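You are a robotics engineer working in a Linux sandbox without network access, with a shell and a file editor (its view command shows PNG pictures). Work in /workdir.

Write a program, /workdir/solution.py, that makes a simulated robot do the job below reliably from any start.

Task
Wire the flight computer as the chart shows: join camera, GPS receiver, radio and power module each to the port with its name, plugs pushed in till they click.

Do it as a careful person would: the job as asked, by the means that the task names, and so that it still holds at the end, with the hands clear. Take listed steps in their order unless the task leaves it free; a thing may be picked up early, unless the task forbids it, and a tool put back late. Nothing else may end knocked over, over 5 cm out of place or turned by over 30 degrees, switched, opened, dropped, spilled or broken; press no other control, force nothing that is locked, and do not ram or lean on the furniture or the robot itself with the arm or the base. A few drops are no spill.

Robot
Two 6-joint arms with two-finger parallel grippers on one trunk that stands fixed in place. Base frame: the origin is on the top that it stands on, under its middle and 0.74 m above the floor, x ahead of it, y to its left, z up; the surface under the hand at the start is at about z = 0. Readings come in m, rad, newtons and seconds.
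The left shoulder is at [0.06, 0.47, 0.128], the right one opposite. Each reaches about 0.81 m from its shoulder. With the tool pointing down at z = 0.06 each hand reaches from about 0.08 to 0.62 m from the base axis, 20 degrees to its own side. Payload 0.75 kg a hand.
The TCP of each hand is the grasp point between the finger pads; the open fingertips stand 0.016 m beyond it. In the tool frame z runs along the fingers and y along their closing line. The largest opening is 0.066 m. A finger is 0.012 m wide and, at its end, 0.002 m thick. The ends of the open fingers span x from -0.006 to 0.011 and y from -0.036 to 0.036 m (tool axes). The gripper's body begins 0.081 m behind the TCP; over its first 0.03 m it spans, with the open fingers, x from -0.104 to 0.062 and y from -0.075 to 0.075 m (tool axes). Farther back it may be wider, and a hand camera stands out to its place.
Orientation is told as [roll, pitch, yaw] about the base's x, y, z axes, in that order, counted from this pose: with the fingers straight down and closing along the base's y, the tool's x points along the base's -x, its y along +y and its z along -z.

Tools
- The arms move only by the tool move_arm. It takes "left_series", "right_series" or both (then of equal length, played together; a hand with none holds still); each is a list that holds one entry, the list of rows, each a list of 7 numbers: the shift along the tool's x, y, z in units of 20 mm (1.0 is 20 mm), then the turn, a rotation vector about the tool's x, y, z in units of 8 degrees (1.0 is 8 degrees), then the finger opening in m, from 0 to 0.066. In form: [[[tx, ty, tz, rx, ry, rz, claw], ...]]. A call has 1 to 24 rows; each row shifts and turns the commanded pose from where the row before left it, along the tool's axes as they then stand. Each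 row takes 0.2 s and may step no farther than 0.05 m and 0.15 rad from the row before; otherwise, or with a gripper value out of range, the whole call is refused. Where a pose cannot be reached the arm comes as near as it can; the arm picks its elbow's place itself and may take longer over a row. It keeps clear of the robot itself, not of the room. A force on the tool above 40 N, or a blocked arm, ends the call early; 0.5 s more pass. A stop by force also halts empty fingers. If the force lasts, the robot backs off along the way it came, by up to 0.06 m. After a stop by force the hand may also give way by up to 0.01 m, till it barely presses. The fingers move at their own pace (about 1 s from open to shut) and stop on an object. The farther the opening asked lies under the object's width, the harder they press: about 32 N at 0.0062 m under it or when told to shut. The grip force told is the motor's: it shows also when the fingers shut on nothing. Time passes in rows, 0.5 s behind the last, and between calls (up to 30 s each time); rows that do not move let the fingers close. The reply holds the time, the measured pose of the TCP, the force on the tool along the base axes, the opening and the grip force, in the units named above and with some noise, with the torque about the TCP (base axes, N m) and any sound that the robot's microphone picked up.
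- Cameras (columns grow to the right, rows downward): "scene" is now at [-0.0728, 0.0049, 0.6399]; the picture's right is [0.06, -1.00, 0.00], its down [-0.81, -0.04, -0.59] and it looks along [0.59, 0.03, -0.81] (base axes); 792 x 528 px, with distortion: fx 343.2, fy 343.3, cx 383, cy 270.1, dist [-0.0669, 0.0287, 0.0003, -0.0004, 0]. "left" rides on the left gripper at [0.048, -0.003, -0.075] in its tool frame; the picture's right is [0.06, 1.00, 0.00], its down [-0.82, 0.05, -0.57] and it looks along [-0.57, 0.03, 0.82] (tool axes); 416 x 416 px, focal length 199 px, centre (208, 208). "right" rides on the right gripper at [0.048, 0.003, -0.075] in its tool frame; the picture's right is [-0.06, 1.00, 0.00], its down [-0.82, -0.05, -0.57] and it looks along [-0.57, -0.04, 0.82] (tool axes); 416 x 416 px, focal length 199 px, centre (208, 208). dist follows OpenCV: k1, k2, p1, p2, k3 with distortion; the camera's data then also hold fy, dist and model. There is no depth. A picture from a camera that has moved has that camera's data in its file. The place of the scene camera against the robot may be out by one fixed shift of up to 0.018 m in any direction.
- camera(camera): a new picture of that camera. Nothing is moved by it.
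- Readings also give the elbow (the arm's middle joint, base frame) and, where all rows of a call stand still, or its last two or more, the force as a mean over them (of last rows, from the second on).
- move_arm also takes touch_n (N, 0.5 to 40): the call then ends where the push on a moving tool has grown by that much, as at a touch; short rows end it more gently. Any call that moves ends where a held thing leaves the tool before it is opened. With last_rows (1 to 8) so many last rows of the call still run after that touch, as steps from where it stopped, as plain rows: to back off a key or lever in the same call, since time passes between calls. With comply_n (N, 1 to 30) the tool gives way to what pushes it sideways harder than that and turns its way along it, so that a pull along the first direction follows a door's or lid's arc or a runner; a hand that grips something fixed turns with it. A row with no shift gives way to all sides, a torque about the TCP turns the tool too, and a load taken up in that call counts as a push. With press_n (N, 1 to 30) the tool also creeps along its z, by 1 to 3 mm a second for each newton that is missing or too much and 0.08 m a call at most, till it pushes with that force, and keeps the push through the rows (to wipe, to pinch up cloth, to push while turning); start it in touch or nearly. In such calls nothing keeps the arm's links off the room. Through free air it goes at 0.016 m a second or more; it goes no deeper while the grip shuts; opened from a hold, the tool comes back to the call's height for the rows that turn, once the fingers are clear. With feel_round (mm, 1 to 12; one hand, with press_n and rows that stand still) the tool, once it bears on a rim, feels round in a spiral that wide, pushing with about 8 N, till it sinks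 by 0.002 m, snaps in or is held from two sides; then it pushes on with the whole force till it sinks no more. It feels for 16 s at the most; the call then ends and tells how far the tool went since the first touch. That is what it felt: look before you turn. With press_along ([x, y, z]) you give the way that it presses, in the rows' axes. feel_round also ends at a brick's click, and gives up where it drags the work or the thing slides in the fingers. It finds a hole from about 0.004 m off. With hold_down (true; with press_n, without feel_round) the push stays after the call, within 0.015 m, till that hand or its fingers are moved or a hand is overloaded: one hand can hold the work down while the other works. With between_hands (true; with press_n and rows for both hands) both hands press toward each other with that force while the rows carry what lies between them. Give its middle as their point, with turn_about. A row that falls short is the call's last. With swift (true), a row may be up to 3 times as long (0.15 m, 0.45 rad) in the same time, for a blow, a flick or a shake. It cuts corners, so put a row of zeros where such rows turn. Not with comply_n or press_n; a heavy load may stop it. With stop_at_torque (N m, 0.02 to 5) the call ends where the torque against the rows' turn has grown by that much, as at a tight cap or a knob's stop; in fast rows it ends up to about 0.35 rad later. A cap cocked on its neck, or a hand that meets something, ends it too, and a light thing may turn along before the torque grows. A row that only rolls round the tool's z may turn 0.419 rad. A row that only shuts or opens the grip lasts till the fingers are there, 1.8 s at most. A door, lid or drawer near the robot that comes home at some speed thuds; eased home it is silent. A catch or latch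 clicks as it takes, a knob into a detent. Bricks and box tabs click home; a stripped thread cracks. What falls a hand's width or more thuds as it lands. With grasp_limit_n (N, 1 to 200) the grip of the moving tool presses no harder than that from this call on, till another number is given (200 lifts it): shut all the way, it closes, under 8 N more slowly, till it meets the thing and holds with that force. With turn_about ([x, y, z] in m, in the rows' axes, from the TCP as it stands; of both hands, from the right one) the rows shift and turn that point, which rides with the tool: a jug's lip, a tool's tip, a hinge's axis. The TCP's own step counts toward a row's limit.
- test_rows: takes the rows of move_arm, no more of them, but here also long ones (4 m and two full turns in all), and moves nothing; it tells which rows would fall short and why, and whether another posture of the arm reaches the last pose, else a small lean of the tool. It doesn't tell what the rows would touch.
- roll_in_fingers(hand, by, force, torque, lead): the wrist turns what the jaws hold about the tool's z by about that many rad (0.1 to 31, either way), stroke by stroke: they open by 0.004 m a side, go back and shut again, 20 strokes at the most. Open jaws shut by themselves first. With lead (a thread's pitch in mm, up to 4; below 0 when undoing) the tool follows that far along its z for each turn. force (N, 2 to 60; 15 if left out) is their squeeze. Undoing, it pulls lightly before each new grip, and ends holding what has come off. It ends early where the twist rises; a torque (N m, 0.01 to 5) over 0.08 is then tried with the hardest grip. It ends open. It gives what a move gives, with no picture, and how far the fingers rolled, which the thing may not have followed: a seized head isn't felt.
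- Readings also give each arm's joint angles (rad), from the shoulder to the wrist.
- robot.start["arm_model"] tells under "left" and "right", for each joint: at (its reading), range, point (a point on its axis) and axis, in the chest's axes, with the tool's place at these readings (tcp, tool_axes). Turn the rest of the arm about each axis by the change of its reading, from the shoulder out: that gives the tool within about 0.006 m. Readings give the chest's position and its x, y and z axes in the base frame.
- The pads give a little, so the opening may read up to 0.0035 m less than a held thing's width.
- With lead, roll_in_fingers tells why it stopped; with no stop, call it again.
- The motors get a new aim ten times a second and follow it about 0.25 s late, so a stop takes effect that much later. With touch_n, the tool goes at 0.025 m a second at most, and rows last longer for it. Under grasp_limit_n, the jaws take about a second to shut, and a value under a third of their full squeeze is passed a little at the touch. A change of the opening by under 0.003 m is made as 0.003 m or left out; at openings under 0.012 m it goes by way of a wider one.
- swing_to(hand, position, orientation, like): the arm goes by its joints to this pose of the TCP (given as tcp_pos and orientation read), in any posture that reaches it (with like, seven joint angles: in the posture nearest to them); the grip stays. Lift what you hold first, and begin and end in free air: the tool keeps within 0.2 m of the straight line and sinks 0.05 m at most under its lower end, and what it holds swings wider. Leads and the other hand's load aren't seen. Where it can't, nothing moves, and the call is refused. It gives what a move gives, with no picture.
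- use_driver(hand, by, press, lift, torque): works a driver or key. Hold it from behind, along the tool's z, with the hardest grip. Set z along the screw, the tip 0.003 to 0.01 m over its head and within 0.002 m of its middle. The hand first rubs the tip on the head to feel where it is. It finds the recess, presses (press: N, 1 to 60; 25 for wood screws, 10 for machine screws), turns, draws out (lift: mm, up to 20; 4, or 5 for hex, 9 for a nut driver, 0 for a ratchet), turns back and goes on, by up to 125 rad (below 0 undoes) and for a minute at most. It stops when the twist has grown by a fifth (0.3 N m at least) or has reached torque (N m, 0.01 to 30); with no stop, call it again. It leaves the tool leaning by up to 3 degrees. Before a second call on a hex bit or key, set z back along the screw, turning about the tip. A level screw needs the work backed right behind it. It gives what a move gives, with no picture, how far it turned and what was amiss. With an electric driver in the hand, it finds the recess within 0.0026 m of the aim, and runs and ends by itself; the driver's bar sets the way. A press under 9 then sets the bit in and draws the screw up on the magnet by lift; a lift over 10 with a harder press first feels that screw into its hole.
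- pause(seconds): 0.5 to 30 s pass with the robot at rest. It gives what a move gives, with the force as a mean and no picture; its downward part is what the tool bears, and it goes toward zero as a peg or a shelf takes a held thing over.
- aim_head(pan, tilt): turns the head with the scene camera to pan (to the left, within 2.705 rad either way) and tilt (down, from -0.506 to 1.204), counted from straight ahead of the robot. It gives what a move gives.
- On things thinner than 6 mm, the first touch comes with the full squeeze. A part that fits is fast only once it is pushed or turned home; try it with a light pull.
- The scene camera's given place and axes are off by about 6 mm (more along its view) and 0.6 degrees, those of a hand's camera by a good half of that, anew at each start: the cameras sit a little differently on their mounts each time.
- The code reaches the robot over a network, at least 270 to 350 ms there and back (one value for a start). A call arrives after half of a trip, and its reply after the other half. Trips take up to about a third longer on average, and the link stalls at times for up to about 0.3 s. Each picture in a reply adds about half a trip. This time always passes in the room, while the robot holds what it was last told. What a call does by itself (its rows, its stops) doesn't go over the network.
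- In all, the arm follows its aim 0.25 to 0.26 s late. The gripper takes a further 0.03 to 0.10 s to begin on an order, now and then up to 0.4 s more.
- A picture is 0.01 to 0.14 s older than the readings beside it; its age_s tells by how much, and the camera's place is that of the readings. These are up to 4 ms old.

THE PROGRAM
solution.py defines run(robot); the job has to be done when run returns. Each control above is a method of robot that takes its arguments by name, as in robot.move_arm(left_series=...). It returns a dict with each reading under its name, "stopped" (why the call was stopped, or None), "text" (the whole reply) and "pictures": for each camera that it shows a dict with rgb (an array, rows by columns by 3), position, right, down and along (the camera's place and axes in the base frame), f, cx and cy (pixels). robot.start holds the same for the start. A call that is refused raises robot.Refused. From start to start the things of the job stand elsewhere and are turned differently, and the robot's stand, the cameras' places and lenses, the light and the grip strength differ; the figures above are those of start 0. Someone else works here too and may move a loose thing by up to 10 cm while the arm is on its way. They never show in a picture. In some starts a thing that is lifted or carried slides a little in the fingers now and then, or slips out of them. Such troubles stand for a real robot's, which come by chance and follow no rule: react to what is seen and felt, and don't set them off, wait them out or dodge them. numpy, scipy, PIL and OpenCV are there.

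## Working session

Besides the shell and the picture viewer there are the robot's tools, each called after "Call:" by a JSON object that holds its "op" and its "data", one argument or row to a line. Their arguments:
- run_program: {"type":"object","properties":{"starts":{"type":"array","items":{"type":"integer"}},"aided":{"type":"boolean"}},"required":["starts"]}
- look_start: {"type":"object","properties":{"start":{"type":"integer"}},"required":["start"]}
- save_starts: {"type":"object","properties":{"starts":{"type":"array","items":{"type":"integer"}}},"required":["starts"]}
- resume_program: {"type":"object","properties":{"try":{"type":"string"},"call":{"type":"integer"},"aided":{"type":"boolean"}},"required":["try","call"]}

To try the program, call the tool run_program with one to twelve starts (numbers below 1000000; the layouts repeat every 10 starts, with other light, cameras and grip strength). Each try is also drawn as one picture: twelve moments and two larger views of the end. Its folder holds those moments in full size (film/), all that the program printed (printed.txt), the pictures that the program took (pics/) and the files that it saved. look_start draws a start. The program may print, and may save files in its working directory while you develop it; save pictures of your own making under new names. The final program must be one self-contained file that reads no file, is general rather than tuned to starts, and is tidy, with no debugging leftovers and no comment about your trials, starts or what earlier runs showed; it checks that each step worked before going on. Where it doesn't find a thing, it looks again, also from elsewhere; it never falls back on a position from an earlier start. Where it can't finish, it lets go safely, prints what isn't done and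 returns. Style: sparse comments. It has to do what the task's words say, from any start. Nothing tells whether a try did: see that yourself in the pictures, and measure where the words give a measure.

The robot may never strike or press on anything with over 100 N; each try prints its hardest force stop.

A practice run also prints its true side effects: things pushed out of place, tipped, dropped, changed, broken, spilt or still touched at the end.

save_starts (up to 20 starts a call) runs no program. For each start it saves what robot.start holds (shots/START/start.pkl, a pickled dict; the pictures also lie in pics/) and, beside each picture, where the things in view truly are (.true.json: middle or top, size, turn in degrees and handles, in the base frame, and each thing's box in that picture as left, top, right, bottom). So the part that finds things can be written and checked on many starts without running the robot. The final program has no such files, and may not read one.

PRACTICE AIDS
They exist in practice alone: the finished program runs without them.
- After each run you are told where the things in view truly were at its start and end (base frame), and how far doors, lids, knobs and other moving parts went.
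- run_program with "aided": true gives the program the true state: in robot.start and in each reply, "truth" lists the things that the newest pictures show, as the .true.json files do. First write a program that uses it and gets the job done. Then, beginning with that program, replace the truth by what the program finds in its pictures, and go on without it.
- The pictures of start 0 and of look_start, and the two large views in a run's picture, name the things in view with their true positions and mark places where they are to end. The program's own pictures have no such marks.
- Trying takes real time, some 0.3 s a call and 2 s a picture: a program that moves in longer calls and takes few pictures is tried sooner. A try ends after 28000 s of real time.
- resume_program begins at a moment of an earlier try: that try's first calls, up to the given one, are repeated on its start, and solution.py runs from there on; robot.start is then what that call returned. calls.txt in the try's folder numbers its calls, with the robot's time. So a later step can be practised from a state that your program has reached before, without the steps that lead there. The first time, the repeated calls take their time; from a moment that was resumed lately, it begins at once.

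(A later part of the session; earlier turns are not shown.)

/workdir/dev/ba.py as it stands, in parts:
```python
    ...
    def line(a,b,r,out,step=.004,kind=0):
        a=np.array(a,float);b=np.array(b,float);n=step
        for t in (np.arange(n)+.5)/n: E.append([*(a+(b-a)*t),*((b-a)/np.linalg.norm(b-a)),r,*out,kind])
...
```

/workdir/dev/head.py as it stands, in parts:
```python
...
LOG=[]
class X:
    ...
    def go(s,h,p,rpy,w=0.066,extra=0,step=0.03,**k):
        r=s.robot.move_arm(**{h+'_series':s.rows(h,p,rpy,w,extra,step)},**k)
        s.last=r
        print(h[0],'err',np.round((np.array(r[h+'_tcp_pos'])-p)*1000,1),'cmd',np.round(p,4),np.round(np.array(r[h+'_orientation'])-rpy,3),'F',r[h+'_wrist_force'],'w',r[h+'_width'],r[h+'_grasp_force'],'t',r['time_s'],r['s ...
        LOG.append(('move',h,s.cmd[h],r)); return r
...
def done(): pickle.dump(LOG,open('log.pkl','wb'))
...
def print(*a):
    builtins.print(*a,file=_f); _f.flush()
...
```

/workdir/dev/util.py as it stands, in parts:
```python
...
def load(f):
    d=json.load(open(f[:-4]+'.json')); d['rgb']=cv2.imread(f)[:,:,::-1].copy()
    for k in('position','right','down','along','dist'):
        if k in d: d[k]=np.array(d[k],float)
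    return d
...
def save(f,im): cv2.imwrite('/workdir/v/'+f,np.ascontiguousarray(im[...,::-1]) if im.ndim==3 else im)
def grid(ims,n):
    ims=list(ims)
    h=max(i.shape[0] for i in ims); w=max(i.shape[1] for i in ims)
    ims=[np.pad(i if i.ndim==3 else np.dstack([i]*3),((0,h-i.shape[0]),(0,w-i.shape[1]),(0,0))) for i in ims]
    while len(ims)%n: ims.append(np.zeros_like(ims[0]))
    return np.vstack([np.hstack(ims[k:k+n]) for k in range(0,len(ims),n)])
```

View /workdir/v/h.png

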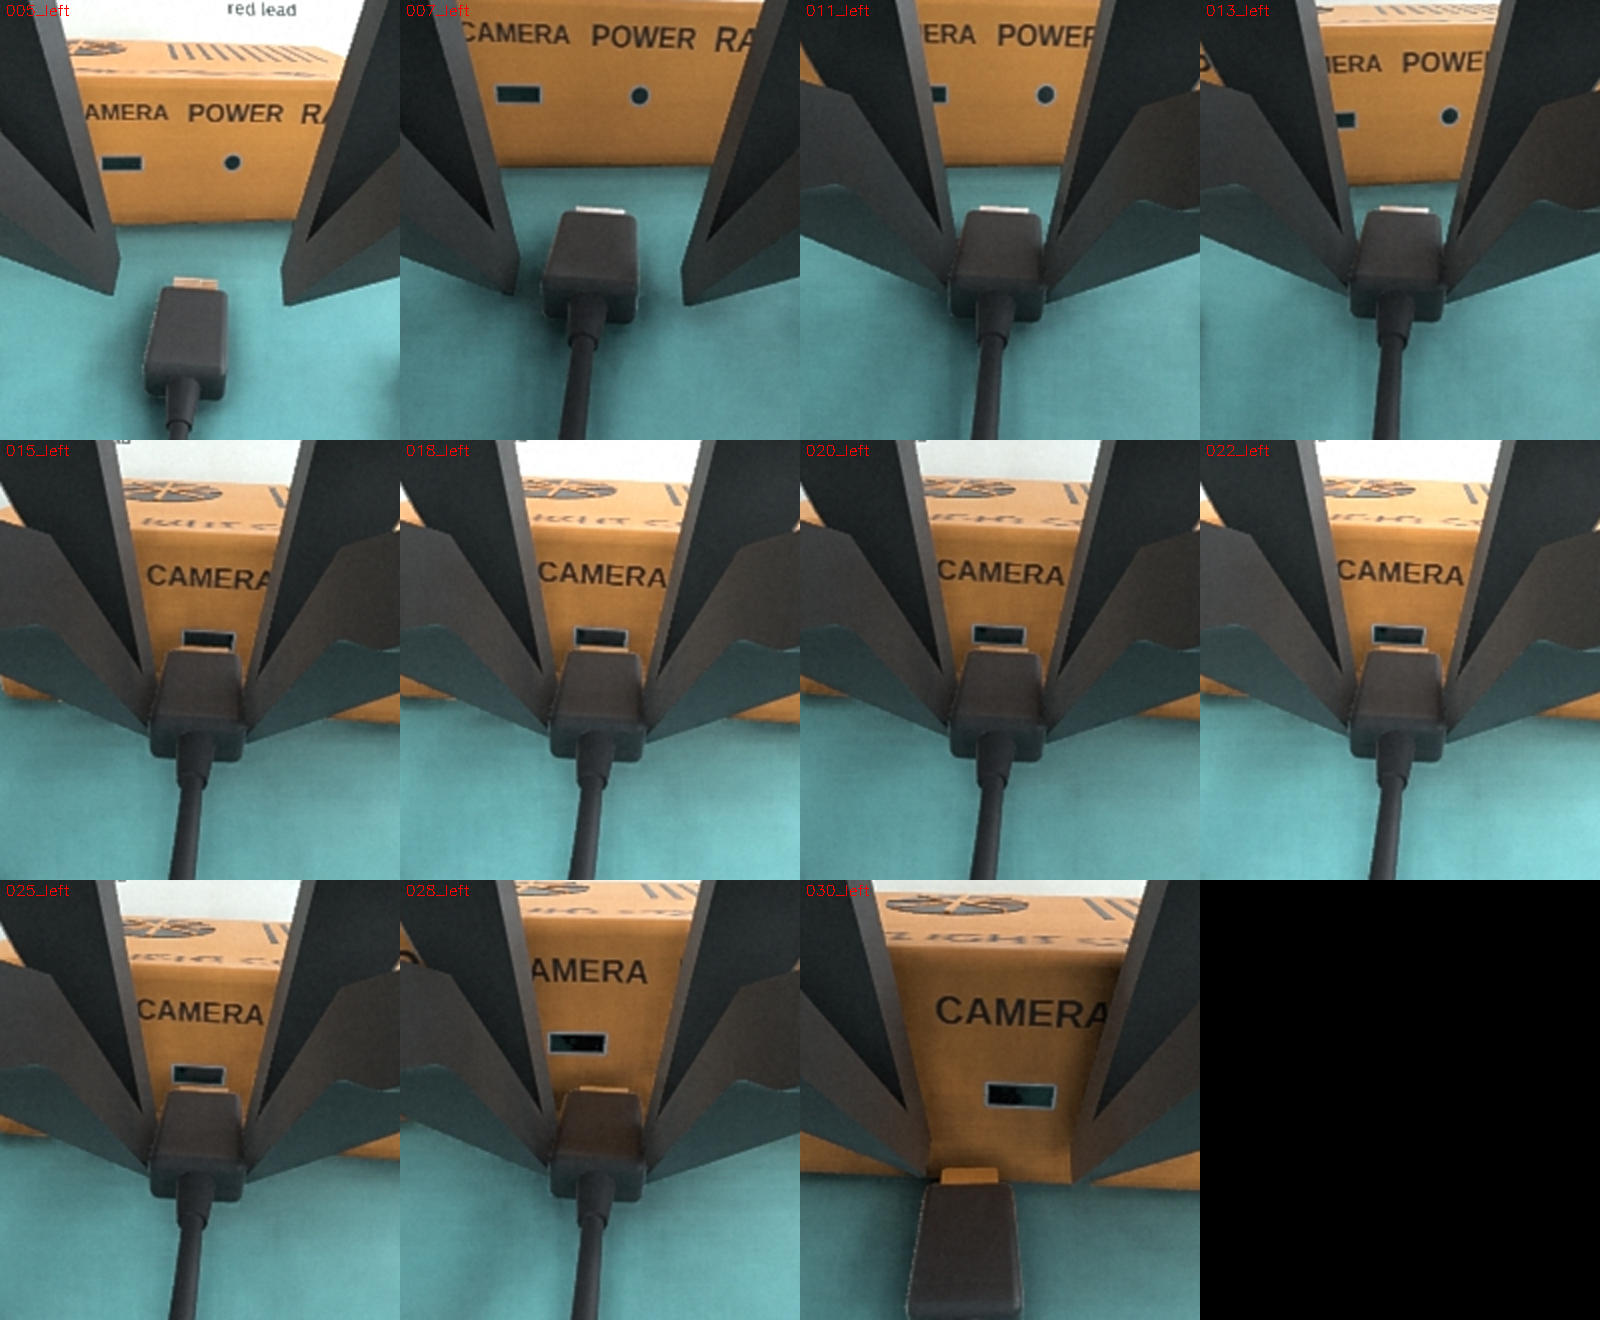

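```bash
cd /workdir; cat > dev/kin.py <<'EOF'
import numpy as np, pickle
from scipy.spatial.transform import Rotation as Rot
R0=np.diag([-1.,1,-1])
def rot(rpy): return Rot.from_euler('xyz',rpy).as_matrix()@R0
IDX=[0,1,3,4,5,6]
class Kin:
    def __init__(s,start,h):
        m=start['arm_model'][h];c=np.array(start['chest position'])
        s.at=np.array(m['at'])[IDX];s.pt=np.array(m['point'])[IDX]+c;s.ax=np.array(m['axis'])[IDX];s.ax/=np.linalg.norm(s.ax,axis=1)[:,None]
        s.p=np.array(m['tcp'])+c;s.R=Rot.from_matrix(np.array(m['tool_axes']).T).as_matrix()
    def fk(s,q):
        R=np.eye(3);t=np.zeros(3);P=[];A=[]
        for a,p,d in zip(s.ax,s.pt,q-s.at):
            P.append(R@p+t);A.append(R@a)
            Q=Rot.from_rotvec(a*d).as_matrix();t=R@(p-Q@p)+t;R=R@Q
        p=R@s.p+t;A=np.array(A)
        return p,R@s.R,np.vstack([np.cross(A,p-np.array(P)).T,A.T])
    def ik(s,p,R,q):
        q=np.array(q,float)
        for _ in range(20):
            a,B,J=s.fk(q);e=np.r_[p-a,Rot.from_matrix(R@B.T).as_rotvec()]
            q+=np.linalg.solve(J,e)
            if abs(e).max()<1e-7:break
        return q
EOF
cat > dev/t2.py <<'EOF'
import sys; sys.path.insert(0,'dev')
from kin import *
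np.set_printoptions(precision=1,suppress=True,linewidth=200)
D=[]
for run in sys.argv[1:]:
    L=pickle.load(open(f'runs/{run}/log.pkl','rb'));K={h:Kin(L[0][3],h) for h in('left','right')}
    for k,h,c,r in L:
        if k!='move' or h!='left':continue
        q=np.array(r[h+'_joint angles'])[IDX];p,R,J=K[h].fk(q)
        qm=K[h].ik(np.array(r[h+'_tcp_pos']),rot(r[h+'_orientation']),q);qc=K[h].ik(*c,q)
        tau=J.T@np.r_[r[h+'_wrist_force'],r[h+'_ft_torque']]
        print(np.round(q,2).tolist(),'fk',(p-r[h+'_tcp_pos'])*1000,'qc-q',(qc-qm)*1000,'tau',np.round(tau,2).tolist())
EOF
python3 dev/t2.py 003_start0 004_start0
```

```text
[0.34, -0.52, 2.15, 0.01, 1.5, 0.34] fk [0.2 0.3 0.3] qc-q [ 7.5 -1.5 -0.7 -8.7  7.5  8.1] tau [0.01, -0.0, -1.32, -0.03, -1.03, 0.01]
[0.91, 0.04, 2.24, -0.58, 0.66, 1.34] fk [-0.1 -0.7  0.2] qc-q [  4.   17.2 -11.2  -8.5  -2.7   4.3] tau [-0.38, -0.02, 1.21, 0.16, 0.85, 0.05]
[1.01, 0.17, 2.07, -0.57, 0.74, 1.4] fk [-0.1  0.  -0.2] qc-q [  2.5  15.7 -11.4   0.1   3.7   5.5] tau [-0.64, -0.01, 1.37, -0.03, 0.74, -0.06]
[1.09, 0.3, 1.87, -0.54, 0.83, 1.42] fk [-0.2 -0.4  0.3] qc-q [ -0.9  13.6 -10.8   4.6   2.7   0.8] tau [-0.17, 0.2, 1.43, 0.13, 0.69, -0.06]
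[1.14, 0.44, 1.64, -0.51, 0.93, 1.42] fk [-0.2  0.  -0.3] qc-q [-0.3 13.3 -8.9  4.  -0.1 -2.7] tau [-0.05, 0.24, 1.76, 0.29, 0.93, -0.03]
[1.19, 0.58, 1.39, -0.48, 1.04, 1.4] fk [-0.4 -0.2  0.9] qc-q [  0.4  14.1 -15.2   5.3   5.   -4.5] tau [-0.78, 0.33, 1.61, 0.04, 1.02, -0.01]
[1.22, 0.73, 1.12, -0.45, 1.16, 1.37] fk [-0.1 -0.  -0.3] qc-q [  0.3  14.  -17.1   5.4   5.8  -3.1] tau [-0.89, 0.66, 1.97, 0.07, 1.35, 0.02]
[1.25, 1.1, 0.41, -0.42, 1.49, 1.26] fk [-0.3  0.1 -0.6] qc-q [ 1.9  6.4 -3.5  4.4 -0.4  2.6] tau [-0.83, 0.4, 1.46, -0.17, 2.0, 0.0]
[1.36, 0.75, 1.04, -0.45, 1.3, 1.46] fk [ 0.  -0.3  0.6] qc-q [ -0.9 -22.9   3.9   2.8  -4.3   1.4] tau [0.95, -0.4, -2.63, -0.13, -2.2, -0.02]
[1.32, 0.49, 1.5, -0.47, 1.23, 1.79] fk [-0.3 -0.  -0.8] qc-q [ -6.2 -16.1   2.8   5.7  -5.8  -2.4] tau [1.1, 0.44, -1.98, 0.01, -1.6, -0.01]
[1.25, 0.21, 1.94, -0.51, 0.81, 1.26] fk [ 0.4  0.6 -0.3] qc-q [ -4.2 -13.5   7.3   6.8 -10.1  -6.1] tau [0.54, 0.84, -1.56, -0.17, -1.17, -0.03]
[1.2, 0.05, 2.14, -0.55, 0.86, 1.54] fk [-0.1 -0.1  0.4] qc-q [-4.7 -4.2  1.8  1.   5.   0.5] tau [0.55, 0.15, -1.66, -0.06, -1.27, 0.03]
[1.04, -0.21, 2.44, -0.5, 0.64, 1.1] fk [-0.2 -0.4 -0.2] qc-q [-4.7 -1.2  4.7  5.2 -5.3 -7.4] tau [0.31, 0.27, -1.04, -0.1, -0.61, -0.05]
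[0.94, -0.02, 1.95, -0.0, 1.19, 0.94] fk [0.2 0.2 0.2] qc-q [ -0.6  18.3 -14.7   2.9   9.5   5.4] tau [0.23, 0.1, 1.31, 0.06, 0.67, -0.04]
[1.13, 0.4, 1.37, 0.0, 1.37, 1.13] fk [-0.2 -0.   0.1] qc-q [  2.5  17.  -17.5   0.1   7.2   4.5] tau [-0.14, 0.37, 2.13, -0.0, 1.39, 0.01]
[0.34, -0.52, 2.15, 0.01, 1.51, 0.34] fk [-0.3  0.3 -0.3] qc-q [  9.8   2.8   3.  -11.5   3.5  12.5] tau [-0.17, -0.12, -1.55, -0.19, -1.11, 0.01]
[1.3, 0.63, 1.1, -0.41, 1.23, 1.21] fk [-0.5  0.1 -0.6] qc-q [ -2.4   7.6   7.3  -1.  -11.    1.9] tau [-0.22, -1.3, -0.73, -0.19, 0.08, 0.0]
[1.3, 0.69, 1.2, -0.44, 1.08, 1.28] fk [-0.3  0.1 -0.6] qc-q [-2.2  9.9  5.4  2.4 -6.8  0.9] tau [-0.39, -1.04, -0.64, -0.2, 0.07, 0.02]
[1.3, 0.72, 1.24, -0.46, 1.02, 1.32] fk [-0.2 -0.1  0.1] qc-q [ -2.4  33.    9.5  -3.3 -30.9  13.9] tau [0.05, -0.33, 0.37, 0.12, 0.31, 0.04]
[1.3, 0.71, 1.21, -0.44, 1.09, 1.27] fk [-0.4  0.3 -0.6] qc-q [ -2.4 -23.6  -2.7   0.5 -11.2   5.2] tau [-0.24, 2.1, 0.82, 0.1, -0.32, -0.03]
[1.23, 0.72, 1.15, -0.45, 1.16, 1.38] fk [ 0.5 -0.2  0.4] qc-q [ 1.2 11.4 -9.3 -1.  -4.4  6.9] tau [-0.9, 0.47, 2.14, 0.17, 1.55, 0.01]
[1.23, 0.74, 1.13, -0.45, 1.16, 1.38] fk [ 0.3 -0.  -0. ] qc-q [ 4.1 10.3 -7.6 -0.4 -2.8  6.7] tau [-0.75, 0.22, 2.0, 0.18, 1.56, 0.01]
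[1.23, 0.74, 1.13, -0.45, 1.16, 1.38] fk [-0.2 -0.5  0.6] qc-q [ 4.2  8.9 -5.  -0.7 -3.4  8.4] tau [-0.89, 0.28, 1.1, -0.01, 0.76, 0.03]
[1.23, 0.74, 1.13, -0.45, 1.16, 1.38] fk [-0.2  0.1 -0.5] qc-q [ 2.7  7.8 -3.4 -0.7 -4.6  7.2] tau [-0.99, 0.14, 1.71, 0.01, 1.36, -0.01]
[1.23, 0.74, 1.13, -0.45, 1.16, 1.38] fk [-0.1  0.1 -0.5] qc-q [ 1.1  5.3  1.3 -0.6 -9.2  6.5] tau [-0.49, -0.67, 0.02, -0.16, 0.31, -0.02]
```

```bash
cd /workdir; (cat dev/head.py; cat dev/kin.py) > solution.py; cat >> solution.py <<'EOF'
def run(robot):
    x=X(robot); LOG.append(('start',None,None,robot.start))
    h='left';K=Kin(robot.start,h)
    x.go('right',[0.25,-0.40,0.2],[0,0,0])
    r=x.go(h,[0.30,0.0,0.08],[0,-0.436,0])
    q0=K.ik(*x.cmd[h],np.array(r[h+'_joint angles'])[IDX])
    seq=list(range(5,45,5))+list(range(35,-45,-5))+list(range(-35,5,5))
    for j in range(6):
        for d in seq:
            q=q0.copy();q[j]+=d/1000
            p,R,_=K.fk(q)
            x.go(h,p,Rot.from_matrix(R@R0).as_euler('xyz'))
    for k in range(4):
        x.go(h,p,Rot.from_matrix(R@R0).as_euler('xyz'),extra=8)
    done()
EOF
```

```text
(no output)
```

Call:
{"op": "run_program", "data": {
  "starts": [0]
}}

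```text
start 0: the program ran to its end; ended at 225 s after 198 calls; force stops 0; side effects: none; picture: runs/005_start0/film.png
truly, at the start (base frame, m): black lead middle [0.191, 0.035, 0.003]; black plug middle [0.315, 0.079, 0.006], turned -101.0 degrees; black plug middle [0.291, -0.049, 0.006], turned -101.0 degrees; white lead middle [0.156, 0.192, 0.003]; white plug middle [0.286, 0.189, 0.006], turned -121.0 degrees; white plug middle [0.218, 0.078, 0.006], turned -121.0 degrees; white lead middle [0.148, -0.039, 0.004]; white plug middle [0.267, 0.017, 0.006], turned -95.0 degrees; white plug middle [0.255, -0.113, 0.006], turned -95.0 degrees; red lead middle [0.132, -0.22, 0.003]; red plug middle [0.249, -0.161, 0.006], turned -93.0 degrees; red plug middle [0.243, -0.291, 0.006], turned -93.0 degrees; wiring chart middle [0.587, -0.077, 0.133], turned -88.0 degrees; parts bin middle [0.47, 0.36, 0.03], turned -90.0 degrees; parts bin middle [0.47, -0.46, 0.03], turned -90.0 degrees
truly, at the end (base frame, m): black lead middle [0.191, 0.035, 0.003]; black plug middle [0.315, 0.079, 0.006], turned -101.0 degrees; black plug middle [0.291, -0.049, 0.006], turned -101.0 degrees; white lead middle [0.156, 0.192, 0.003]; white plug middle [0.286, 0.189, 0.006], turned -121.0 degrees; white plug middle [0.218, 0.078, 0.006], turned -121.0 degrees; white lead middle [0.148, -0.039, 0.004]; white plug middle [0.267, 0.017, 0.006], turned -95.0 degrees; white plug middle [0.255, -0.113, 0.006], turned -95.0 degrees; red lead middle [0.132, -0.22, 0.003]; red plug middle [0.249, -0.161, 0.006], turned -93.0 degrees; red plug middle [0.243, -0.291, 0.006], turned -93.0 degrees; wiring chart middle [0.587, -0.077, 0.133], turned -88.0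 degrees; parts bin middle [0.47, -0.46, 0.03], turned -90.0 degrees; parts bin middle [0.47, -0.61, 0.03], turned -90.0 degrees; parts bin middle [0.47, 0.36, 0.03], turned -90.0 degrees
```

```bash
cd /workdir; cat > dev/plot.py <<'EOF'
import numpy as np, cv2
COL=[(220,0,0),(0,150,0),(0,0,220),(200,140,0),(160,0,160),(0,160,160),(0,0,0)]
def plot(series,title='',w=600,h=330,line=True):
    im=np.full((h,w,3),255,np.uint8)
    xs=np.concatenate([np.asarray(s[0],float) for s in series]);ys=np.concatenate([np.asarray(s[1],float) for s in series])
    x0,x1,y0,y1=np.nanmin(xs),np.nanmax(xs),np.nanmin(ys),np.nanmax(ys);x1+=1e-9;y1+=1e-9
    f=lambda x,y:(int(45+(x-x0)/(x1-x0)*(w-60)),int(h-25-(y-y0)/(y1-y0)*(h-45)))
    def ticks(a,b):
        s=10**np.floor(np.log10((b-a)/3));s*=[1,2,5,10][int(np.searchsorted([2.5,5,9],(b-a)/3/s))]
        return np.arange(np.ceil(a/s)*s,b,s)
    for t in ticks(x0,x1): cv2.line(im,f(t,y0),f(t,y1),(225,)*3);cv2.putText(im,'%.4g'%round(t,9),(f(t,y0)[0]-10,h-8),0,.4,(0,0,0))
    for t in ticks(y0,y1): cv2.line(im,f(x0,t),f(x1,t),(225,)*3);cv2.putText(im,'%.4g'%round(t,9),(2,f(x0,t)[1]+4),0,.4,(0,0,0))
    for k,s in enumerate(series):
        p=[f(a,b) for a,b in zip(*s[:2]) if np.isfinite(a+b)]
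        for q in p: cv2.circle(im,q,2,COL[k%7],-1)
        if line: cv2.polylines(im,[np.array(p)],False,COL[k%7],1,cv2.LINE_AA)
    cv2.putText(im,title,(50,14),0,.5,(0,0,0))
    return im
EOF
cat > dev/t2.py <<'EOF'
import sys,glob; sys.path.insert(0,'dev')
from kin import *
from plot import *
from util import grid,save
run=sorted(glob.glob('runs/*'))[-1]
L=pickle.load(open(f'{run}/log.pkl','rb'));h='left';K=Kin(L[0][3],h)
QC=[];QM=[];F=[]
for k,hh,c,r in L:
    if k!='move' or hh!='left':continue
    q=np.array(r[h+'_joint angles'])[IDX]
    QM.append(K.ik(np.array(r[h+'_tcp_pos']),rot(r[h+'_orientation']),q));QC.append(K.ik(*c,q));F.append(r[h+'_wrist_force'])
QC=np.array(QC);QM=np.array(QM);q0=QC[0].copy()
QC=(QC-q0)*1000;QM=(QM-q0)*1000
n=np.arange(len(QC))
save('h.png',grid([plot([(n,QC[:,j]),(n,QM[:,j])],f'joint {j}',900,300) for j in range(6)],2))
print(L[-10][3]['time_s'],L[-9][3]['time_s'])
EOF
python3 dev/t2.py
```

```text
208.4 209.5
```

View /workdir/v/h.png

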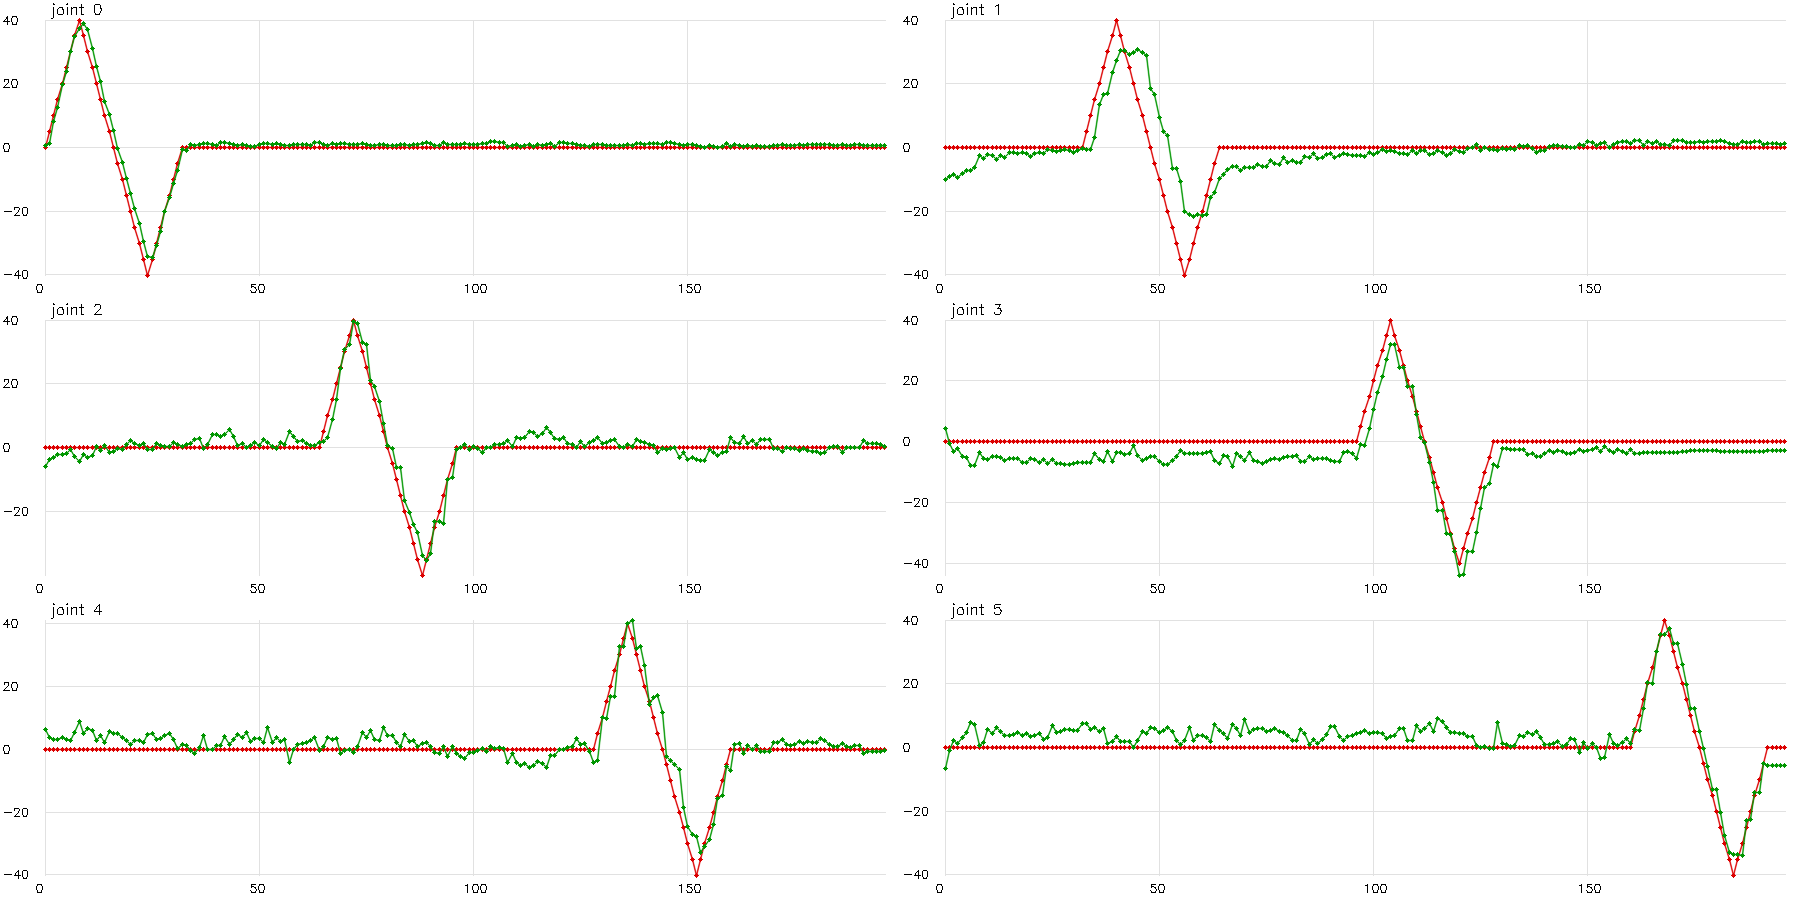

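```bash
cd /workdir; cat > dev/t3.py <<'EOF'
import sys,glob; sys.path.insert(0,'dev')
from kin import *
np.set_printoptions(precision=1,suppress=True,linewidth=200)
L=pickle.load(open('runs/005_start0/log.pkl','rb'));h='left';K=Kin(L[0][3],h)
M=[(c,r) for k,hh,c,r in L if k=='move' and hh=='left']
q0=K.ik(*M[0][0],np.array(M[0][1][h+'_joint angles'])[IDX])
for i in list(range(30,66))+list(range(170,176))+list(range(190,197)):
    c,r=M[i]
    q=np.array(r[h+'_joint angles'])[IDX];qc=K.ik(*c,q)
    print(i,((qc-q0)*1000).round(0).astype(int),((q-q0)*1000).round(0).astype(int),(np.array(r[h+'_tcp_pos'])-M[0][0][0])*1000,r[h+'_orientation'],r[h+'_wrist_force'])
EOF
python3 dev/t3.py
```

```text
30 [-10   0   0   0   0   0] [-12  -2   0  -5   6   4] [6.3 3.9 0.8] [0.003, -0.442, 0.014] [-0.7, 2.6, -1.0]
31 [-5  0  0  0  0  0] [-7 -2  2 -5  1  4] [4.4 2.2 0.7] [0.0, -0.442, 0.01] [0.2, -1.9, 0.8]
32 [0 0 0 0 0 0] [-1 -2  2 -5  1  6] [1.4 0.7 0.6] [0.0, -0.442, 0.006] [0.6, 0.7, -0.6]
33 [0 5 0 0 0 0] [-1 -2  2 -5  1  6] [1.4 0.8 0.6] [0.0, -0.442, 0.006] [0.8, -1.1, 2.1]
34 [ 0 10  0  0  0  0] [ 0  0  2 -7 -1  6] [0.6 0.2 0.4] [0.0, -0.442, 0.002] [-0.3, 1.6, 1.4]
35 [ 0 15  0  0  0  0] [ 0  3  2 -4 -1  6] [ 0.1  0.5 -2.1] [0.003, -0.438, 0.002] [-1.3, 2.3, 0.8]
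36 [ 0 20  0  0  0  0] [ 0 14  2 -7  2  6] [ 0.   1.4 -7.4] [0.017, -0.436, -0.005] [-1.2, 6.3, 0.4]
37 [ 0 25  0  0  0  0] [ 0 15  2 -5  2  4] [ 0.1  1.5 -8.2] [0.021, -0.436, -0.005] [-1.6, 4.5, 1.5]
38 [ 0 30  0  0  0  0] [ 0 15  2 -4  1  1] [-0.4  0.9 -8.9] [0.019, -0.433, -0.009] [-0.9, -0.2, 2.3]
39 [ 0 35  0  0  0  0] [ 0 22  6 -5  1  3] [ -0.2   2.2 -13. ] [0.03, -0.433, -0.014] [-1.5, 4.5, 1.0]
40 [ 0 40  0  0  0  0] [ 0 26  6 -4  1  4] [ -0.6   2.6 -15.1] [0.033, -0.429, -0.012] [-0.7, 2.9, 1.4]
41 [ 0 35  0  0  0  0] [ 0 29  4 -4  1  3] [ -1.1   2.5 -16.7] [0.037, -0.428, -0.016] [-0.4, 2.0, 0.5]
42 [ 0 30  0  0  0  0] [ 0 29  4 -4  4  1] [ -1.    3.2 -16.7] [0.04, -0.428, -0.016] [-0.3, 2.3, -0.6]
43 [ 0 25  0  0  0  0] [ 0 29  4 -2  4  1] [ -1.    3.1 -16.6] [0.038, -0.428, -0.016] [-0.4, 1.5, -1.0]
44 [ 0 20  0  0  0  0] [ 0 29  4 -2  4  1] [ -1.1   2.9 -16.5] [0.038, -0.426, -0.016] [0.6, -3.2, -1.7]
45 [ 0 15  0  0  0  0] [ 0 29  4 -4  4  3] [ -0.4   2.7 -16. ] [0.038, -0.429, -0.014] [0.6, 1.8, -3.7]
46 [ 0 10  0  0  0  0] [ 0 29  2 -5  4  4] [ -0.2   2.6 -15.5] [0.036, -0.431, -0.012] [1.7, -6.4, -1.3]
47 [0 5 0 0 0 0] [ 0 28  2 -5  4  4] [ -0.1   2.5 -14.6] [0.035, -0.431, -0.011] [1.2, -4.4, -3.0]
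48 [0 0 0 0 0 0] [ 0 17  2 -5  4  8] [ 0.2  1.6 -9.5] [0.021, -0.434, -0.004] [3.0, -9.1, 0.0]
49 [ 0 -5  0  0  0  0] [ 0 15  2 -5  2  6] [ 0.1  1.9 -8.8] [0.021, -0.434, -0.004] [2.0, -4.6, -3.5]
50 [  0 -10   0   0   0   0] [ 0  8  2 -5  2  4] [ 0.3  1.3 -4.7] [0.014, -0.438, -0.003] [2.8, -7.8, -0.4]
51 [  0 -15   0   0   0   0] [ 0  5  2 -7  2  6] [ 0.3  1.2 -2.9] [0.01, -0.44, -0.002] [2.4, -6.7, -2.1]
52 [  0 -20   0   0   0   0] [ 0  3  2 -7  8  6] [ 0.3  1.9 -2. ] [0.012, -0.44, 0.0] [1.1, -2.5, -3.3]
53 [  0 -25   0   0   0   0] [ 0 -7  2 -7  2  6] [0.6 0.2 3.8] [-0.005, -0.443, 0.005] [2.3, -8.3, -0.6]
54 [  0 -30   0   0   0   0] [ 0 -7  2 -4  2  1] [0.2 0.2 3.9] [-0.003, -0.442, 0.002] [1.1, -3.8, -2.6]
55 [  0 -35   0   0   0   0] [  0 -11   2  -4   2   1] [-0.1  0.2  5.3] [-0.007, -0.441, 0.003] [1.1, -2.3, -3.2]
56 [  0 -40   0   0   0   0] [  0 -21   2  -4   2   3] [ 0.5 -0.  10.5] [-0.017, -0.445, 0.009] [2.4, -6.9, -1.2]
57 [  0 -35   0   0   0   0] [  0 -21   6  -4  -5   8] [ 0.3 -0.5  9.8] [-0.023, -0.445, 0.012] [2.6, -8.9, -0.1]
58 [  0 -30   0   0   0   0] [  0 -21   4  -4   1   3] [ 0.2 -0.1 10.5] [-0.019, -0.445, 0.008] [-1.4, 1.6, -1.7]
59 [  0 -25   0   0   0   0] [  0 -21   4  -4   1   3] [ 0.2 -0.2 10.6] [-0.019, -0.445, 0.01] [-0.6, -0.3, -0.9]
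60 [  0 -20   0   0   0   0] [  0 -21   2  -4   2   3] [ 0.2 -0.1 10.7] [-0.019, -0.445, 0.01] [-2.1, 4.6, -1.3]
61 [  0 -15   0   0   0   0] [  0 -21   2  -4   2   3] [ 0.3 -0.2 10.8] [-0.019, -0.445, 0.01] [-1.4, 3.5, 0.7]
62 [  0 -10   0   0   0   0] [  0 -16   2  -4   2   3] [0.3 0.  8.2] [-0.013, -0.443, 0.007] [-1.6, 7.7, -0.1]
63 [ 0 -5  0  0  0  0] [  0 -14   2  -5   2   6] [0.3 0.1 7.6] [-0.012, -0.445, 0.01] [-0.7, 2.7, 1.2]
64 [0 0 0 0 0 0] [  0 -11   2  -7   1   6] [ 0.5 -0.2  5.1] [-0.009, -0.445, 0.005] [-0.4, 2.2, 1.4]
65 [0 0 5 0 0 0] [ 0 -9  2 -4  1  4] [0.2 0.1 4.2] [-0.007, -0.442, 0.005] [1.5, 1.1, 1.8]
170 [ 0  0  0  0  0 30] [ 0  2  2 -4  1 32] [ 0.2  0.4 -0.8] [-0.01, -0.438, 0.033] [-0.5, 0.4, -0.1]
171 [ 0  0  0  0  0 25] [ 0  2  2 -4  1 32] [ 0.2  0.4 -0.8] [-0.01, -0.438, 0.033] [-0.5, -0.3, 0.1]
172 [ 0  0  0  0  0 20] [ 0  2  2 -4  1 25] [ 0.1  0.3 -0.6] [-0.007, -0.438, 0.026] [0.1, 1.0, -0.7]
173 [ 0  0  0  0  0 15] [ 0  2  0 -4  1 20] [ 0.1  0.3 -0.6] [-0.005, -0.438, 0.019] [-0.6, 0.4, -0.5]
174 [ 0  0  0  0  0 10] [ 0  2  0 -4  1 13] [ 0.1  0.2 -0.6] [-0.002, -0.438, 0.011] [0.2, 1.3, -0.1]
175 [0 0 0 0 0 5] [ 0  2  0 -4  1 13] [ 0.1  0.2 -0.5] [-0.002, -0.438, 0.011] [-0.9, 0.8, -0.4]
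190 [  0   0   0   0   0 -10] [  0   2   2  -4  -1 -15] [ 0.   0.2 -0.8] [0.011, -0.438, -0.019] [-0.4, 0.6, -0.1]
191 [ 0  0  0  0  0 -5] [ 0  2  2 -4 -1 -4] [ 0.   0.2 -0.8] [0.005, -0.438, -0.009] [-0.8, 1.0, -0.3]
192 [0 0 0 0 0 0] [ 0  2  2 -4 -1 -4] [ 0.1  0.1 -0.7] [0.005, -0.438, -0.009] [0.9, -0.1, -0.5]
193 [0 0 0 0 0 0] [ 0  2  2 -4 -1 -4] [ 0.1  0.1 -0.7] [0.005, -0.438, -0.009] [-0.6, 0.6, -0.4]
194 [0 0 0 0 0 0] [ 0  2  2 -4 -1 -4] [ 0.1  0.1 -0.7] [0.005, -0.438, -0.009] [-0.3, 0.8, 0.3]
195 [0 0 0 0 0 0] [ 0  2  2 -4 -1 -4] [ 0.1  0.1 -0.6] [0.005, -0.438, -0.009] [-0.6, 0.6, -0.4]
196 [0 0 0 0 0 0] [ 0  2  2 -4 -1 -4] [ 0.1  0.  -0.6] [0.005, -0.438, -0.009] [0.5, -0.4, 0.0]
```

```bash
cd /workdir; cat >> dev/kin.py <<'EOF'
def jrows(x,K,h,qs,w):
    p0,Ra=x.cmd[h];out=[]
    for q in qs:
        p,R,_=K.fk(q)
        out.append([float(v) for v in(*(Ra.T@(p-p0)/0.02),*(Rot.from_matrix(Ra.T@R).as_rotvec()/np.radians(8)),w)])
        p0,Ra=p,R
    x.cmd[h]=(p0,Ra)
    return [out]
def meas(K,h,r):
    return K.ik(np.array(r[h+'_tcp_pos']),rot(r[h+'_orientation']),np.array(r[h+'_joint angles'])[IDX])
EOF
(cat dev/head.py; cat dev/kin.py) > solution.py; cat >> solution.py <<'EOF'
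def run(robot):
    np.set_printoptions(precision=1,suppress=True,linewidth=200)
    x=X(robot); LOG.append(('start',None,None,robot.start))
    h='left';K=Kin(robot.start,h)
    x.go('right',[0.25,-0.40,0.2],[0,0,0])
    r=x.go(h,[0.30,0.0,0.08],[0,-0.436,0])
    q0=K.ik(*x.cmd[h],np.array(r[h+'_joint angles'])[IDX]);p0=x.cmd[h][0].copy()
    def do(tag,ds):
        r=robot.move_arm(left_series=jrows(x,K,h,[q0+np.array(d)/1000 for d in ds],0.066))
        print(tag,((meas(K,h,r)-q0)*1000).round(0).astype(int),(np.array(r[h+'_tcp_pos'])-p0)*1000,r['time_s'])
    E=np.eye(6)
    for k in range(6): do('tiny',[E[0]*0.05*(k%2)])
    for k in range(6): do('tiny10',[E[0]*0.05*(j%2) for j in range(10)])
    for k in range(6): do('small',[E[0]*1*(k%2)])
    A=np.array([15,50,25,20,20,20.])
    for k in range(6): do('oneway+',[A,A,A*.5,A*0])
    for k in range(6): do('oneway-',[-A,-A,-A*.5,A*0])
    for k in range(8): do('degauss',[A*(-1)**(j+k)*(1-j/10) for j in range(11)])
    for k in range(8): do('degauss2',[A*(-1)**(j//2+k)*(1-j/20) for j in range(21)])
    for a in(15,20,25,30,35,40):
        for s in(1,-1,1,-1): do(f'pulse{a*s}',[E[1]*a*s,E[1]*0])
    done()
EOF
```

```text
(no output)
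```

Call:
{"op": "run_program", "data": {
  "starts": [0]
}}

```text
start 0: the program crashed; ended at 55 s after 33 calls; force stops 0; side effects: none; picture: runs/006_start0/film.png
truly, at the start (base frame, m): black lead middle [0.191, 0.035, 0.003]; black plug middle [0.315, 0.079, 0.006], turned -101.0 degrees; black plug middle [0.291, -0.049, 0.006], turned -101.0 degrees; white lead middle [0.156, 0.192, 0.003]; white plug middle [0.286, 0.189, 0.006], turned -121.0 degrees; white plug middle [0.218, 0.078, 0.006], turned -121.0 degrees; white lead middle [0.148, -0.039, 0.004]; white plug middle [0.267, 0.017, 0.006], turned -95.0 degrees; white plug middle [0.255, -0.113, 0.006], turned -95.0 degrees; red lead middle [0.132, -0.22, 0.003]; red plug middle [0.249, -0.161, 0.006], turned -93.0 degrees; red plug middle [0.243, -0.291, 0.006], turned -93.0 degrees; wiring chart middle [0.587, -0.077, 0.133], turned -88.0 degrees; parts bin middle [0.47, 0.36, 0.03], turned -90.0 degrees; parts bin middle [0.47, -0.46, 0.03], turned -90.0 degrees
truly, at the end (base frame, m): black lead middle [0.191, 0.035, 0.003]; black plug middle [0.315, 0.079, 0.006], turned -101.0 degrees; black plug middle [0.291, -0.049, 0.006], turned -101.0 degrees; white lead middle [0.156, 0.192, 0.003]; white plug middle [0.286, 0.189, 0.006], turned -121.0 degrees; white plug middle [0.218, 0.078, 0.006], turned -121.0 degrees; white lead middle [0.148, -0.039, 0.004]; white plug middle [0.267, 0.017, 0.006], turned -95.0 degrees; white plug middle [0.255, -0.113, 0.006], turned -95.0 degrees; red lead middle [0.132, -0.22, 0.003]; red plug middle [0.249, -0.161, 0.006], turned -93.0 degrees; red plug middle [0.243, -0.291, 0.006], turned -93.0 degrees; wiring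 chart middle [0.587, -0.077, 0.133], turned -88.0 degrees; parts bin middle [0.47, -0.46, 0.03], turned -90.0 degrees; parts bin middle [0.47, -0.61, 0.03], turned -90.0 degrees; parts bin middle [0.47, 0.36, 0.03], turned -90.0 degrees
Traceback (most recent call last):
  File "solution.py", line 85, in run
    for k in range(8): do('degauss',[A*(-1)**(j+k)*(1-j/10) for j in range(11)])
                       ~~^^^^^^^^^^^^^^^^^^^^^^^^^^^^^^^^^^^^^^^^^^^^^^^^^^^^^^^
  File "solution.py", line 76, in do
    r=robot.move_arm(left_series=jrows(x,K,h,[q0+np.array(d)/1000 for d in ds],0.066))
Refused: row 2 steps farther than a row can; nothing moved
```

```bash
cd /workdir; cat $(ls -d runs/* | tail -1)/trace.txt | tr -s ' '
```

```text
r err [0.7 1.2 1.1] cmd [ 0.2 -0.4 0.2] [ 0. 0. -0.] F [3.3, 0.2, 2.8] w 0.0659 0.1 t 2.3 
l err [-0.6 -1. 6.7] cmd [0.3 0. 0.1] [-0. 0. 0.] F [0.4, -0.2, 2.7] w 0.0659 0.1 t 4.4 
tiny [ 1 -10 -2 0 2 -4] [-0.1 -0.8 6.2] 5.5
tiny [ 1 -9 -4 -1 4 -4] [ 0. -0.8 5.8] 6.6
tiny [ 1 -9 -3 -1 4 -4] [ 0. -0.7 5.6] 7.6
tiny [ 1 -9 -2 -1 3 -3] [-0.1 -0.6 5.3] 8.7
tiny [ 1 -7 -3 -1 4 -5] [-0.1 -0.7 5. ] 9.8
tiny [ 1 -7 -3 1 4 -6] [-0.1 -0.6 4.8] 10.9
tiny10 [ 1 -6 -4 0 5 -5] [-0.1 -0.4 4.3] 13.8
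tiny10 [ 1 -6 -2 0 4 -5] [-0.1 -0.3 3.8] 16.6
tiny10 [ 0 -7 1 0 0 -6] [-0.1 -0. 3.3] 19.5
tiny10 [ 0 -6 0 -1 2 -4] [-0.1 -0. 2.9] 22.4
tiny10 [ 1 -5 -1 -1 2 -4] [-0.1 -0.2 2.7] 25.2
tiny10 [ 1 -4 0 -1 1 -4] [-0.1 -0.2 2.4] 28.2
small [ 1 -3 -2 -1 4 -4] [-0.1 -0.2 2.3] 29.3
small [ 1 -3 -2 -1 3 -4] [-0.1 -0.2 2.2] 30.4
small [ 1 -3 0 -1 2 -3] [-0.2 -0. 2. ] 31.5
small [ 1 -3 0 -1 2 -3] [-0.2 -0. 1.9] 32.5
small [ 1 -4 0 -1 2 -3] [-0.2 0.1 1.8] 33.6
small [ 1 -3 1 -1 1 -3] [-0.2 0.1 1.7] 34.7
oneway+ [ 1 18 10 -3 3 1] [ -1.5 3.9 -12.3] 36.4
oneway+ [ 2 19 9 -1 1 1] [ -1.9 3.2 -12.7] 38.1
oneway+ [ 2 19 9 -3 4 3] [ -1.6 3.8 -12.6] 39.7
oneway+ [ 3 18 12 -3 2 5] [ -2.1 4.1 -13.1] 41.4
oneway+ [ 2 21 6 0 9 4] [ -2.3 3.8 -12.7] 43.1
oneway+ [ 5 19 10 -1 6 4] [ -3.5 3.6 -12.9] 44.8
oneway- [ -1 -15 5 -10 -6 1] [ 1.8 -0.2 7.2] 46.4
oneway- [ -2 -11 -3 -9 1 3] [ 2.5 -0.4 7.2] 48.1
oneway- [ -2 -10 -4 -10 -1 3] [ 3.1 -1. 7.2] 49.8
oneway- [-1 -9 -5 -9 -2 -1] [ 2.5 -1.7 7.2] 51.5
oneway- [-2 -7 -8 -9 0 2] [ 3.2 -1.6 7.2] 53.2
oneway- [ -3 -11 -4 -7 -5 -2] [ 3.3 -1.3 7.3] 54.9
```

```bash
cd /workdir; python3 - <<'EOF'
s=open('solution.py').read()
a=s.index("    for k in range(6): do('tiny'");b=s.index("    done()",a)
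s=s[:a]+'''    for k in range(4): do('zero',[E[0]*0]*10)
    A=np.array([10,35,15,15,15,15.])
    for k in range(6): do('degauss',[A*(-1)**(j+k)*(1-j/10) for j in range(11)])
    for k in range(6): do('degauss2',[A*(-1)**(j//2+k)*(1-j/20) for j in range(21)])
    for a in(15,20,25,30,35,40):
        for s in(1,1,-1,-1): do(f'pulse{a*s}',[E[1]*a*s,E[1]*0])
    for d in(4,8,12,8,4,0,-4,-8,-4,0):
        do(f'dg{d}',[E[1]*d+A*(-1)**(j)*(1-j/10) for j in range(11)])
    for k in range(3):
        do('far',[A,A,A,A*.5,A*0])
        do('zero',[E[0]*0]*20)
'''+s[b:]
open('solution.py','w').write(s)
EOF
```

```text
(no output)
```

Call:
{"op": "run_program", "data": {
  "starts": [0]
}}

```text
start 0: the program crashed; ended at 17 s after 7 calls; force stops 0; side effects: none; picture: runs/007_start0/film.png
truly, at the start (base frame, m): black lead middle [0.191, 0.035, 0.003]; black plug middle [0.315, 0.079, 0.006], turned -101.0 degrees; black plug middle [0.291, -0.049, 0.006], turned -101.0 degrees; white lead middle [0.156, 0.192, 0.003]; white plug middle [0.286, 0.189, 0.006], turned -121.0 degrees; white plug middle [0.218, 0.078, 0.006], turned -121.0 degrees; white lead middle [0.148, -0.039, 0.004]; white plug middle [0.267, 0.017, 0.006], turned -95.0 degrees; white plug middle [0.255, -0.113, 0.006], turned -95.0 degrees; red lead middle [0.132, -0.22, 0.003]; red plug middle [0.249, -0.161, 0.006], turned -93.0 degrees; red plug middle [0.243, -0.291, 0.006], turned -93.0 degrees; wiring chart middle [0.587, -0.077, 0.133], turned -88.0 degrees; parts bin middle [0.47, 0.36, 0.03], turned -90.0 degrees; parts bin middle [0.47, -0.46, 0.03], turned -90.0 degrees
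truly, at the end (base frame, m): black lead middle [0.191, 0.035, 0.003]; black plug middle [0.315, 0.079, 0.006], turned -101.0 degrees; black plug middle [0.291, -0.049, 0.006], turned -101.0 degrees; white lead middle [0.156, 0.192, 0.003]; white plug middle [0.286, 0.189, 0.006], turned -121.0 degrees; white plug middle [0.218, 0.078, 0.006], turned -121.0 degrees; white lead middle [0.148, -0.039, 0.004]; white plug middle [0.267, 0.017, 0.006], turned -95.0 degrees; white plug middle [0.255, -0.113, 0.006], turned -95.0 degrees; red lead middle [0.132, -0.22, 0.003]; red plug middle [0.249, -0.161, 0.006], turned -93.0 degrees; red plug middle [0.243, -0.291, 0.006], turned -93.0 degrees; wiring chart middle [0.587, -0.077, 0.133], turned -88.0 degrees; parts bin middle [0.47, -0.46, 0.03], turned -90.0 degrees; parts bin middle [0.47, -0.61, 0.03], turned -90.0 degrees; parts bin middle [0.47, 0.36, 0.03], turned -90.0 degrees
Traceback (most recent call last):
  File "solution.py", line 81, in run
    for k in range(6): do('degauss',[A*(-1)**(j+k)*(1-j/10) for j in range(11)])
                       ~~^^^^^^^^^^^^^^^^^^^^^^^^^^^^^^^^^^^^^^^^^^^^^^^^^^^^^^^
  File "solution.py", line 76, in do
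    r=robot.move_arm(left_series=jrows(x,K,h,[q0+np.array(d)/1000 for d in ds],0.066))
Refused: row 2 steps farther than a row can; nothing moved
```

```bash
cd /workdir; cat $(ls -d runs/* | tail -1)/trace.txt | tr -s ' '
```

```text
r err [0.6 1.4 0.5] cmd [ 0.2 -0.4 0.2] [0. 0. 0.] F [3.5, 0.6, 2.8] w 0.0659 0.1 t 2.4 
l err [-0.8 -0.6 5.9] cmd [0.3 0. 0.1] [-0. 0. 0.] F [0.5, -0.5, 2.4] w 0.0659 0.1 t 4.5 
zero [ 1 -8 2 -2 -3 1] [ 0. -0.5 3.6] 7.4
zero [ 1 -7 1 -2 -1 1] [ 0. -0.4 3.3] 10.3
zero [ 1 -6 2 -2 -2 2] [ 0. -0.4 3.1] 13.2
zero [ 1 -5 0 -3 0 2] [-0.1 -0.5 2.7] 16.0
```

```bash
cd /workdir; sed -i 's/A=np.array(\[10,35,15,15,15,15.\])/A=np.array([8,32,-12,10,10,10.])/' solution.py
```

```text
(no output)
```

Call:
{"op": "run_program", "data": {
  "starts": [0]
}}

```text
start 0: the program ran to its end; ended at 147 s after 58 calls; force stops 0; side effects: none; picture: runs/008_start0/film.png
truly, at the start (base frame, m): black lead middle [0.191, 0.035, 0.003]; black plug middle [0.315, 0.079, 0.006], turned -101.0 degrees; black plug middle [0.291, -0.049, 0.006], turned -101.0 degrees; white lead middle [0.156, 0.192, 0.003]; white plug middle [0.286, 0.189, 0.006], turned -121.0 degrees; white plug middle [0.218, 0.078, 0.006], turned -121.0 degrees; white lead middle [0.148, -0.039, 0.004]; white plug middle [0.267, 0.017, 0.006], turned -95.0 degrees; white plug middle [0.255, -0.113, 0.006], turned -95.0 degrees; red lead middle [0.132, -0.22, 0.003]; red plug middle [0.249, -0.161, 0.006], turned -93.0 degrees; red plug middle [0.243, -0.291, 0.006], turned -93.0 degrees; wiring chart middle [0.587, -0.077, 0.133], turned -88.0 degrees; parts bin middle [0.47, 0.36, 0.03], turned -90.0 degrees; parts bin middle [0.47, -0.46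, 0.03], turned -90.0 degrees
truly, at the end (base frame, m): black lead middle [0.191, 0.035, 0.003]; black plug middle [0.315, 0.079, 0.006], turned -101.0 degrees; black plug middle [0.291, -0.049, 0.006], turned -101.0 degrees; white lead middle [0.156, 0.192, 0.003]; white plug middle [0.286, 0.189, 0.006], turned -121.0 degrees; white plug middle [0.218, 0.078, 0.006], turned -121.0 degrees; white lead middle [0.148, -0.039, 0.004]; white plug middle [0.267, 0.017, 0.006], turned -95.0 degrees; white plug middle [0.255, -0.113, 0.006], turned -95.0 degrees; red lead middle [0.132, -0.22, 0.003]; red plug middle [0.249, -0.161, 0.006], turned -93.0 degrees; red plug middle [0.243, -0.291, 0.006], turned -93.0 degrees; wiring chart middle [0.587, -0.077, 0.133], turned -88.0 degrees; parts bin middle [0.47, -0.46, 0.03], turned -90.0 degrees; parts bin middle [0.47, -0.61, 0.03], turned -90.0 degrees; parts bin middle [0.47, 0.36, 0.03], turned -90.0 degrees
```

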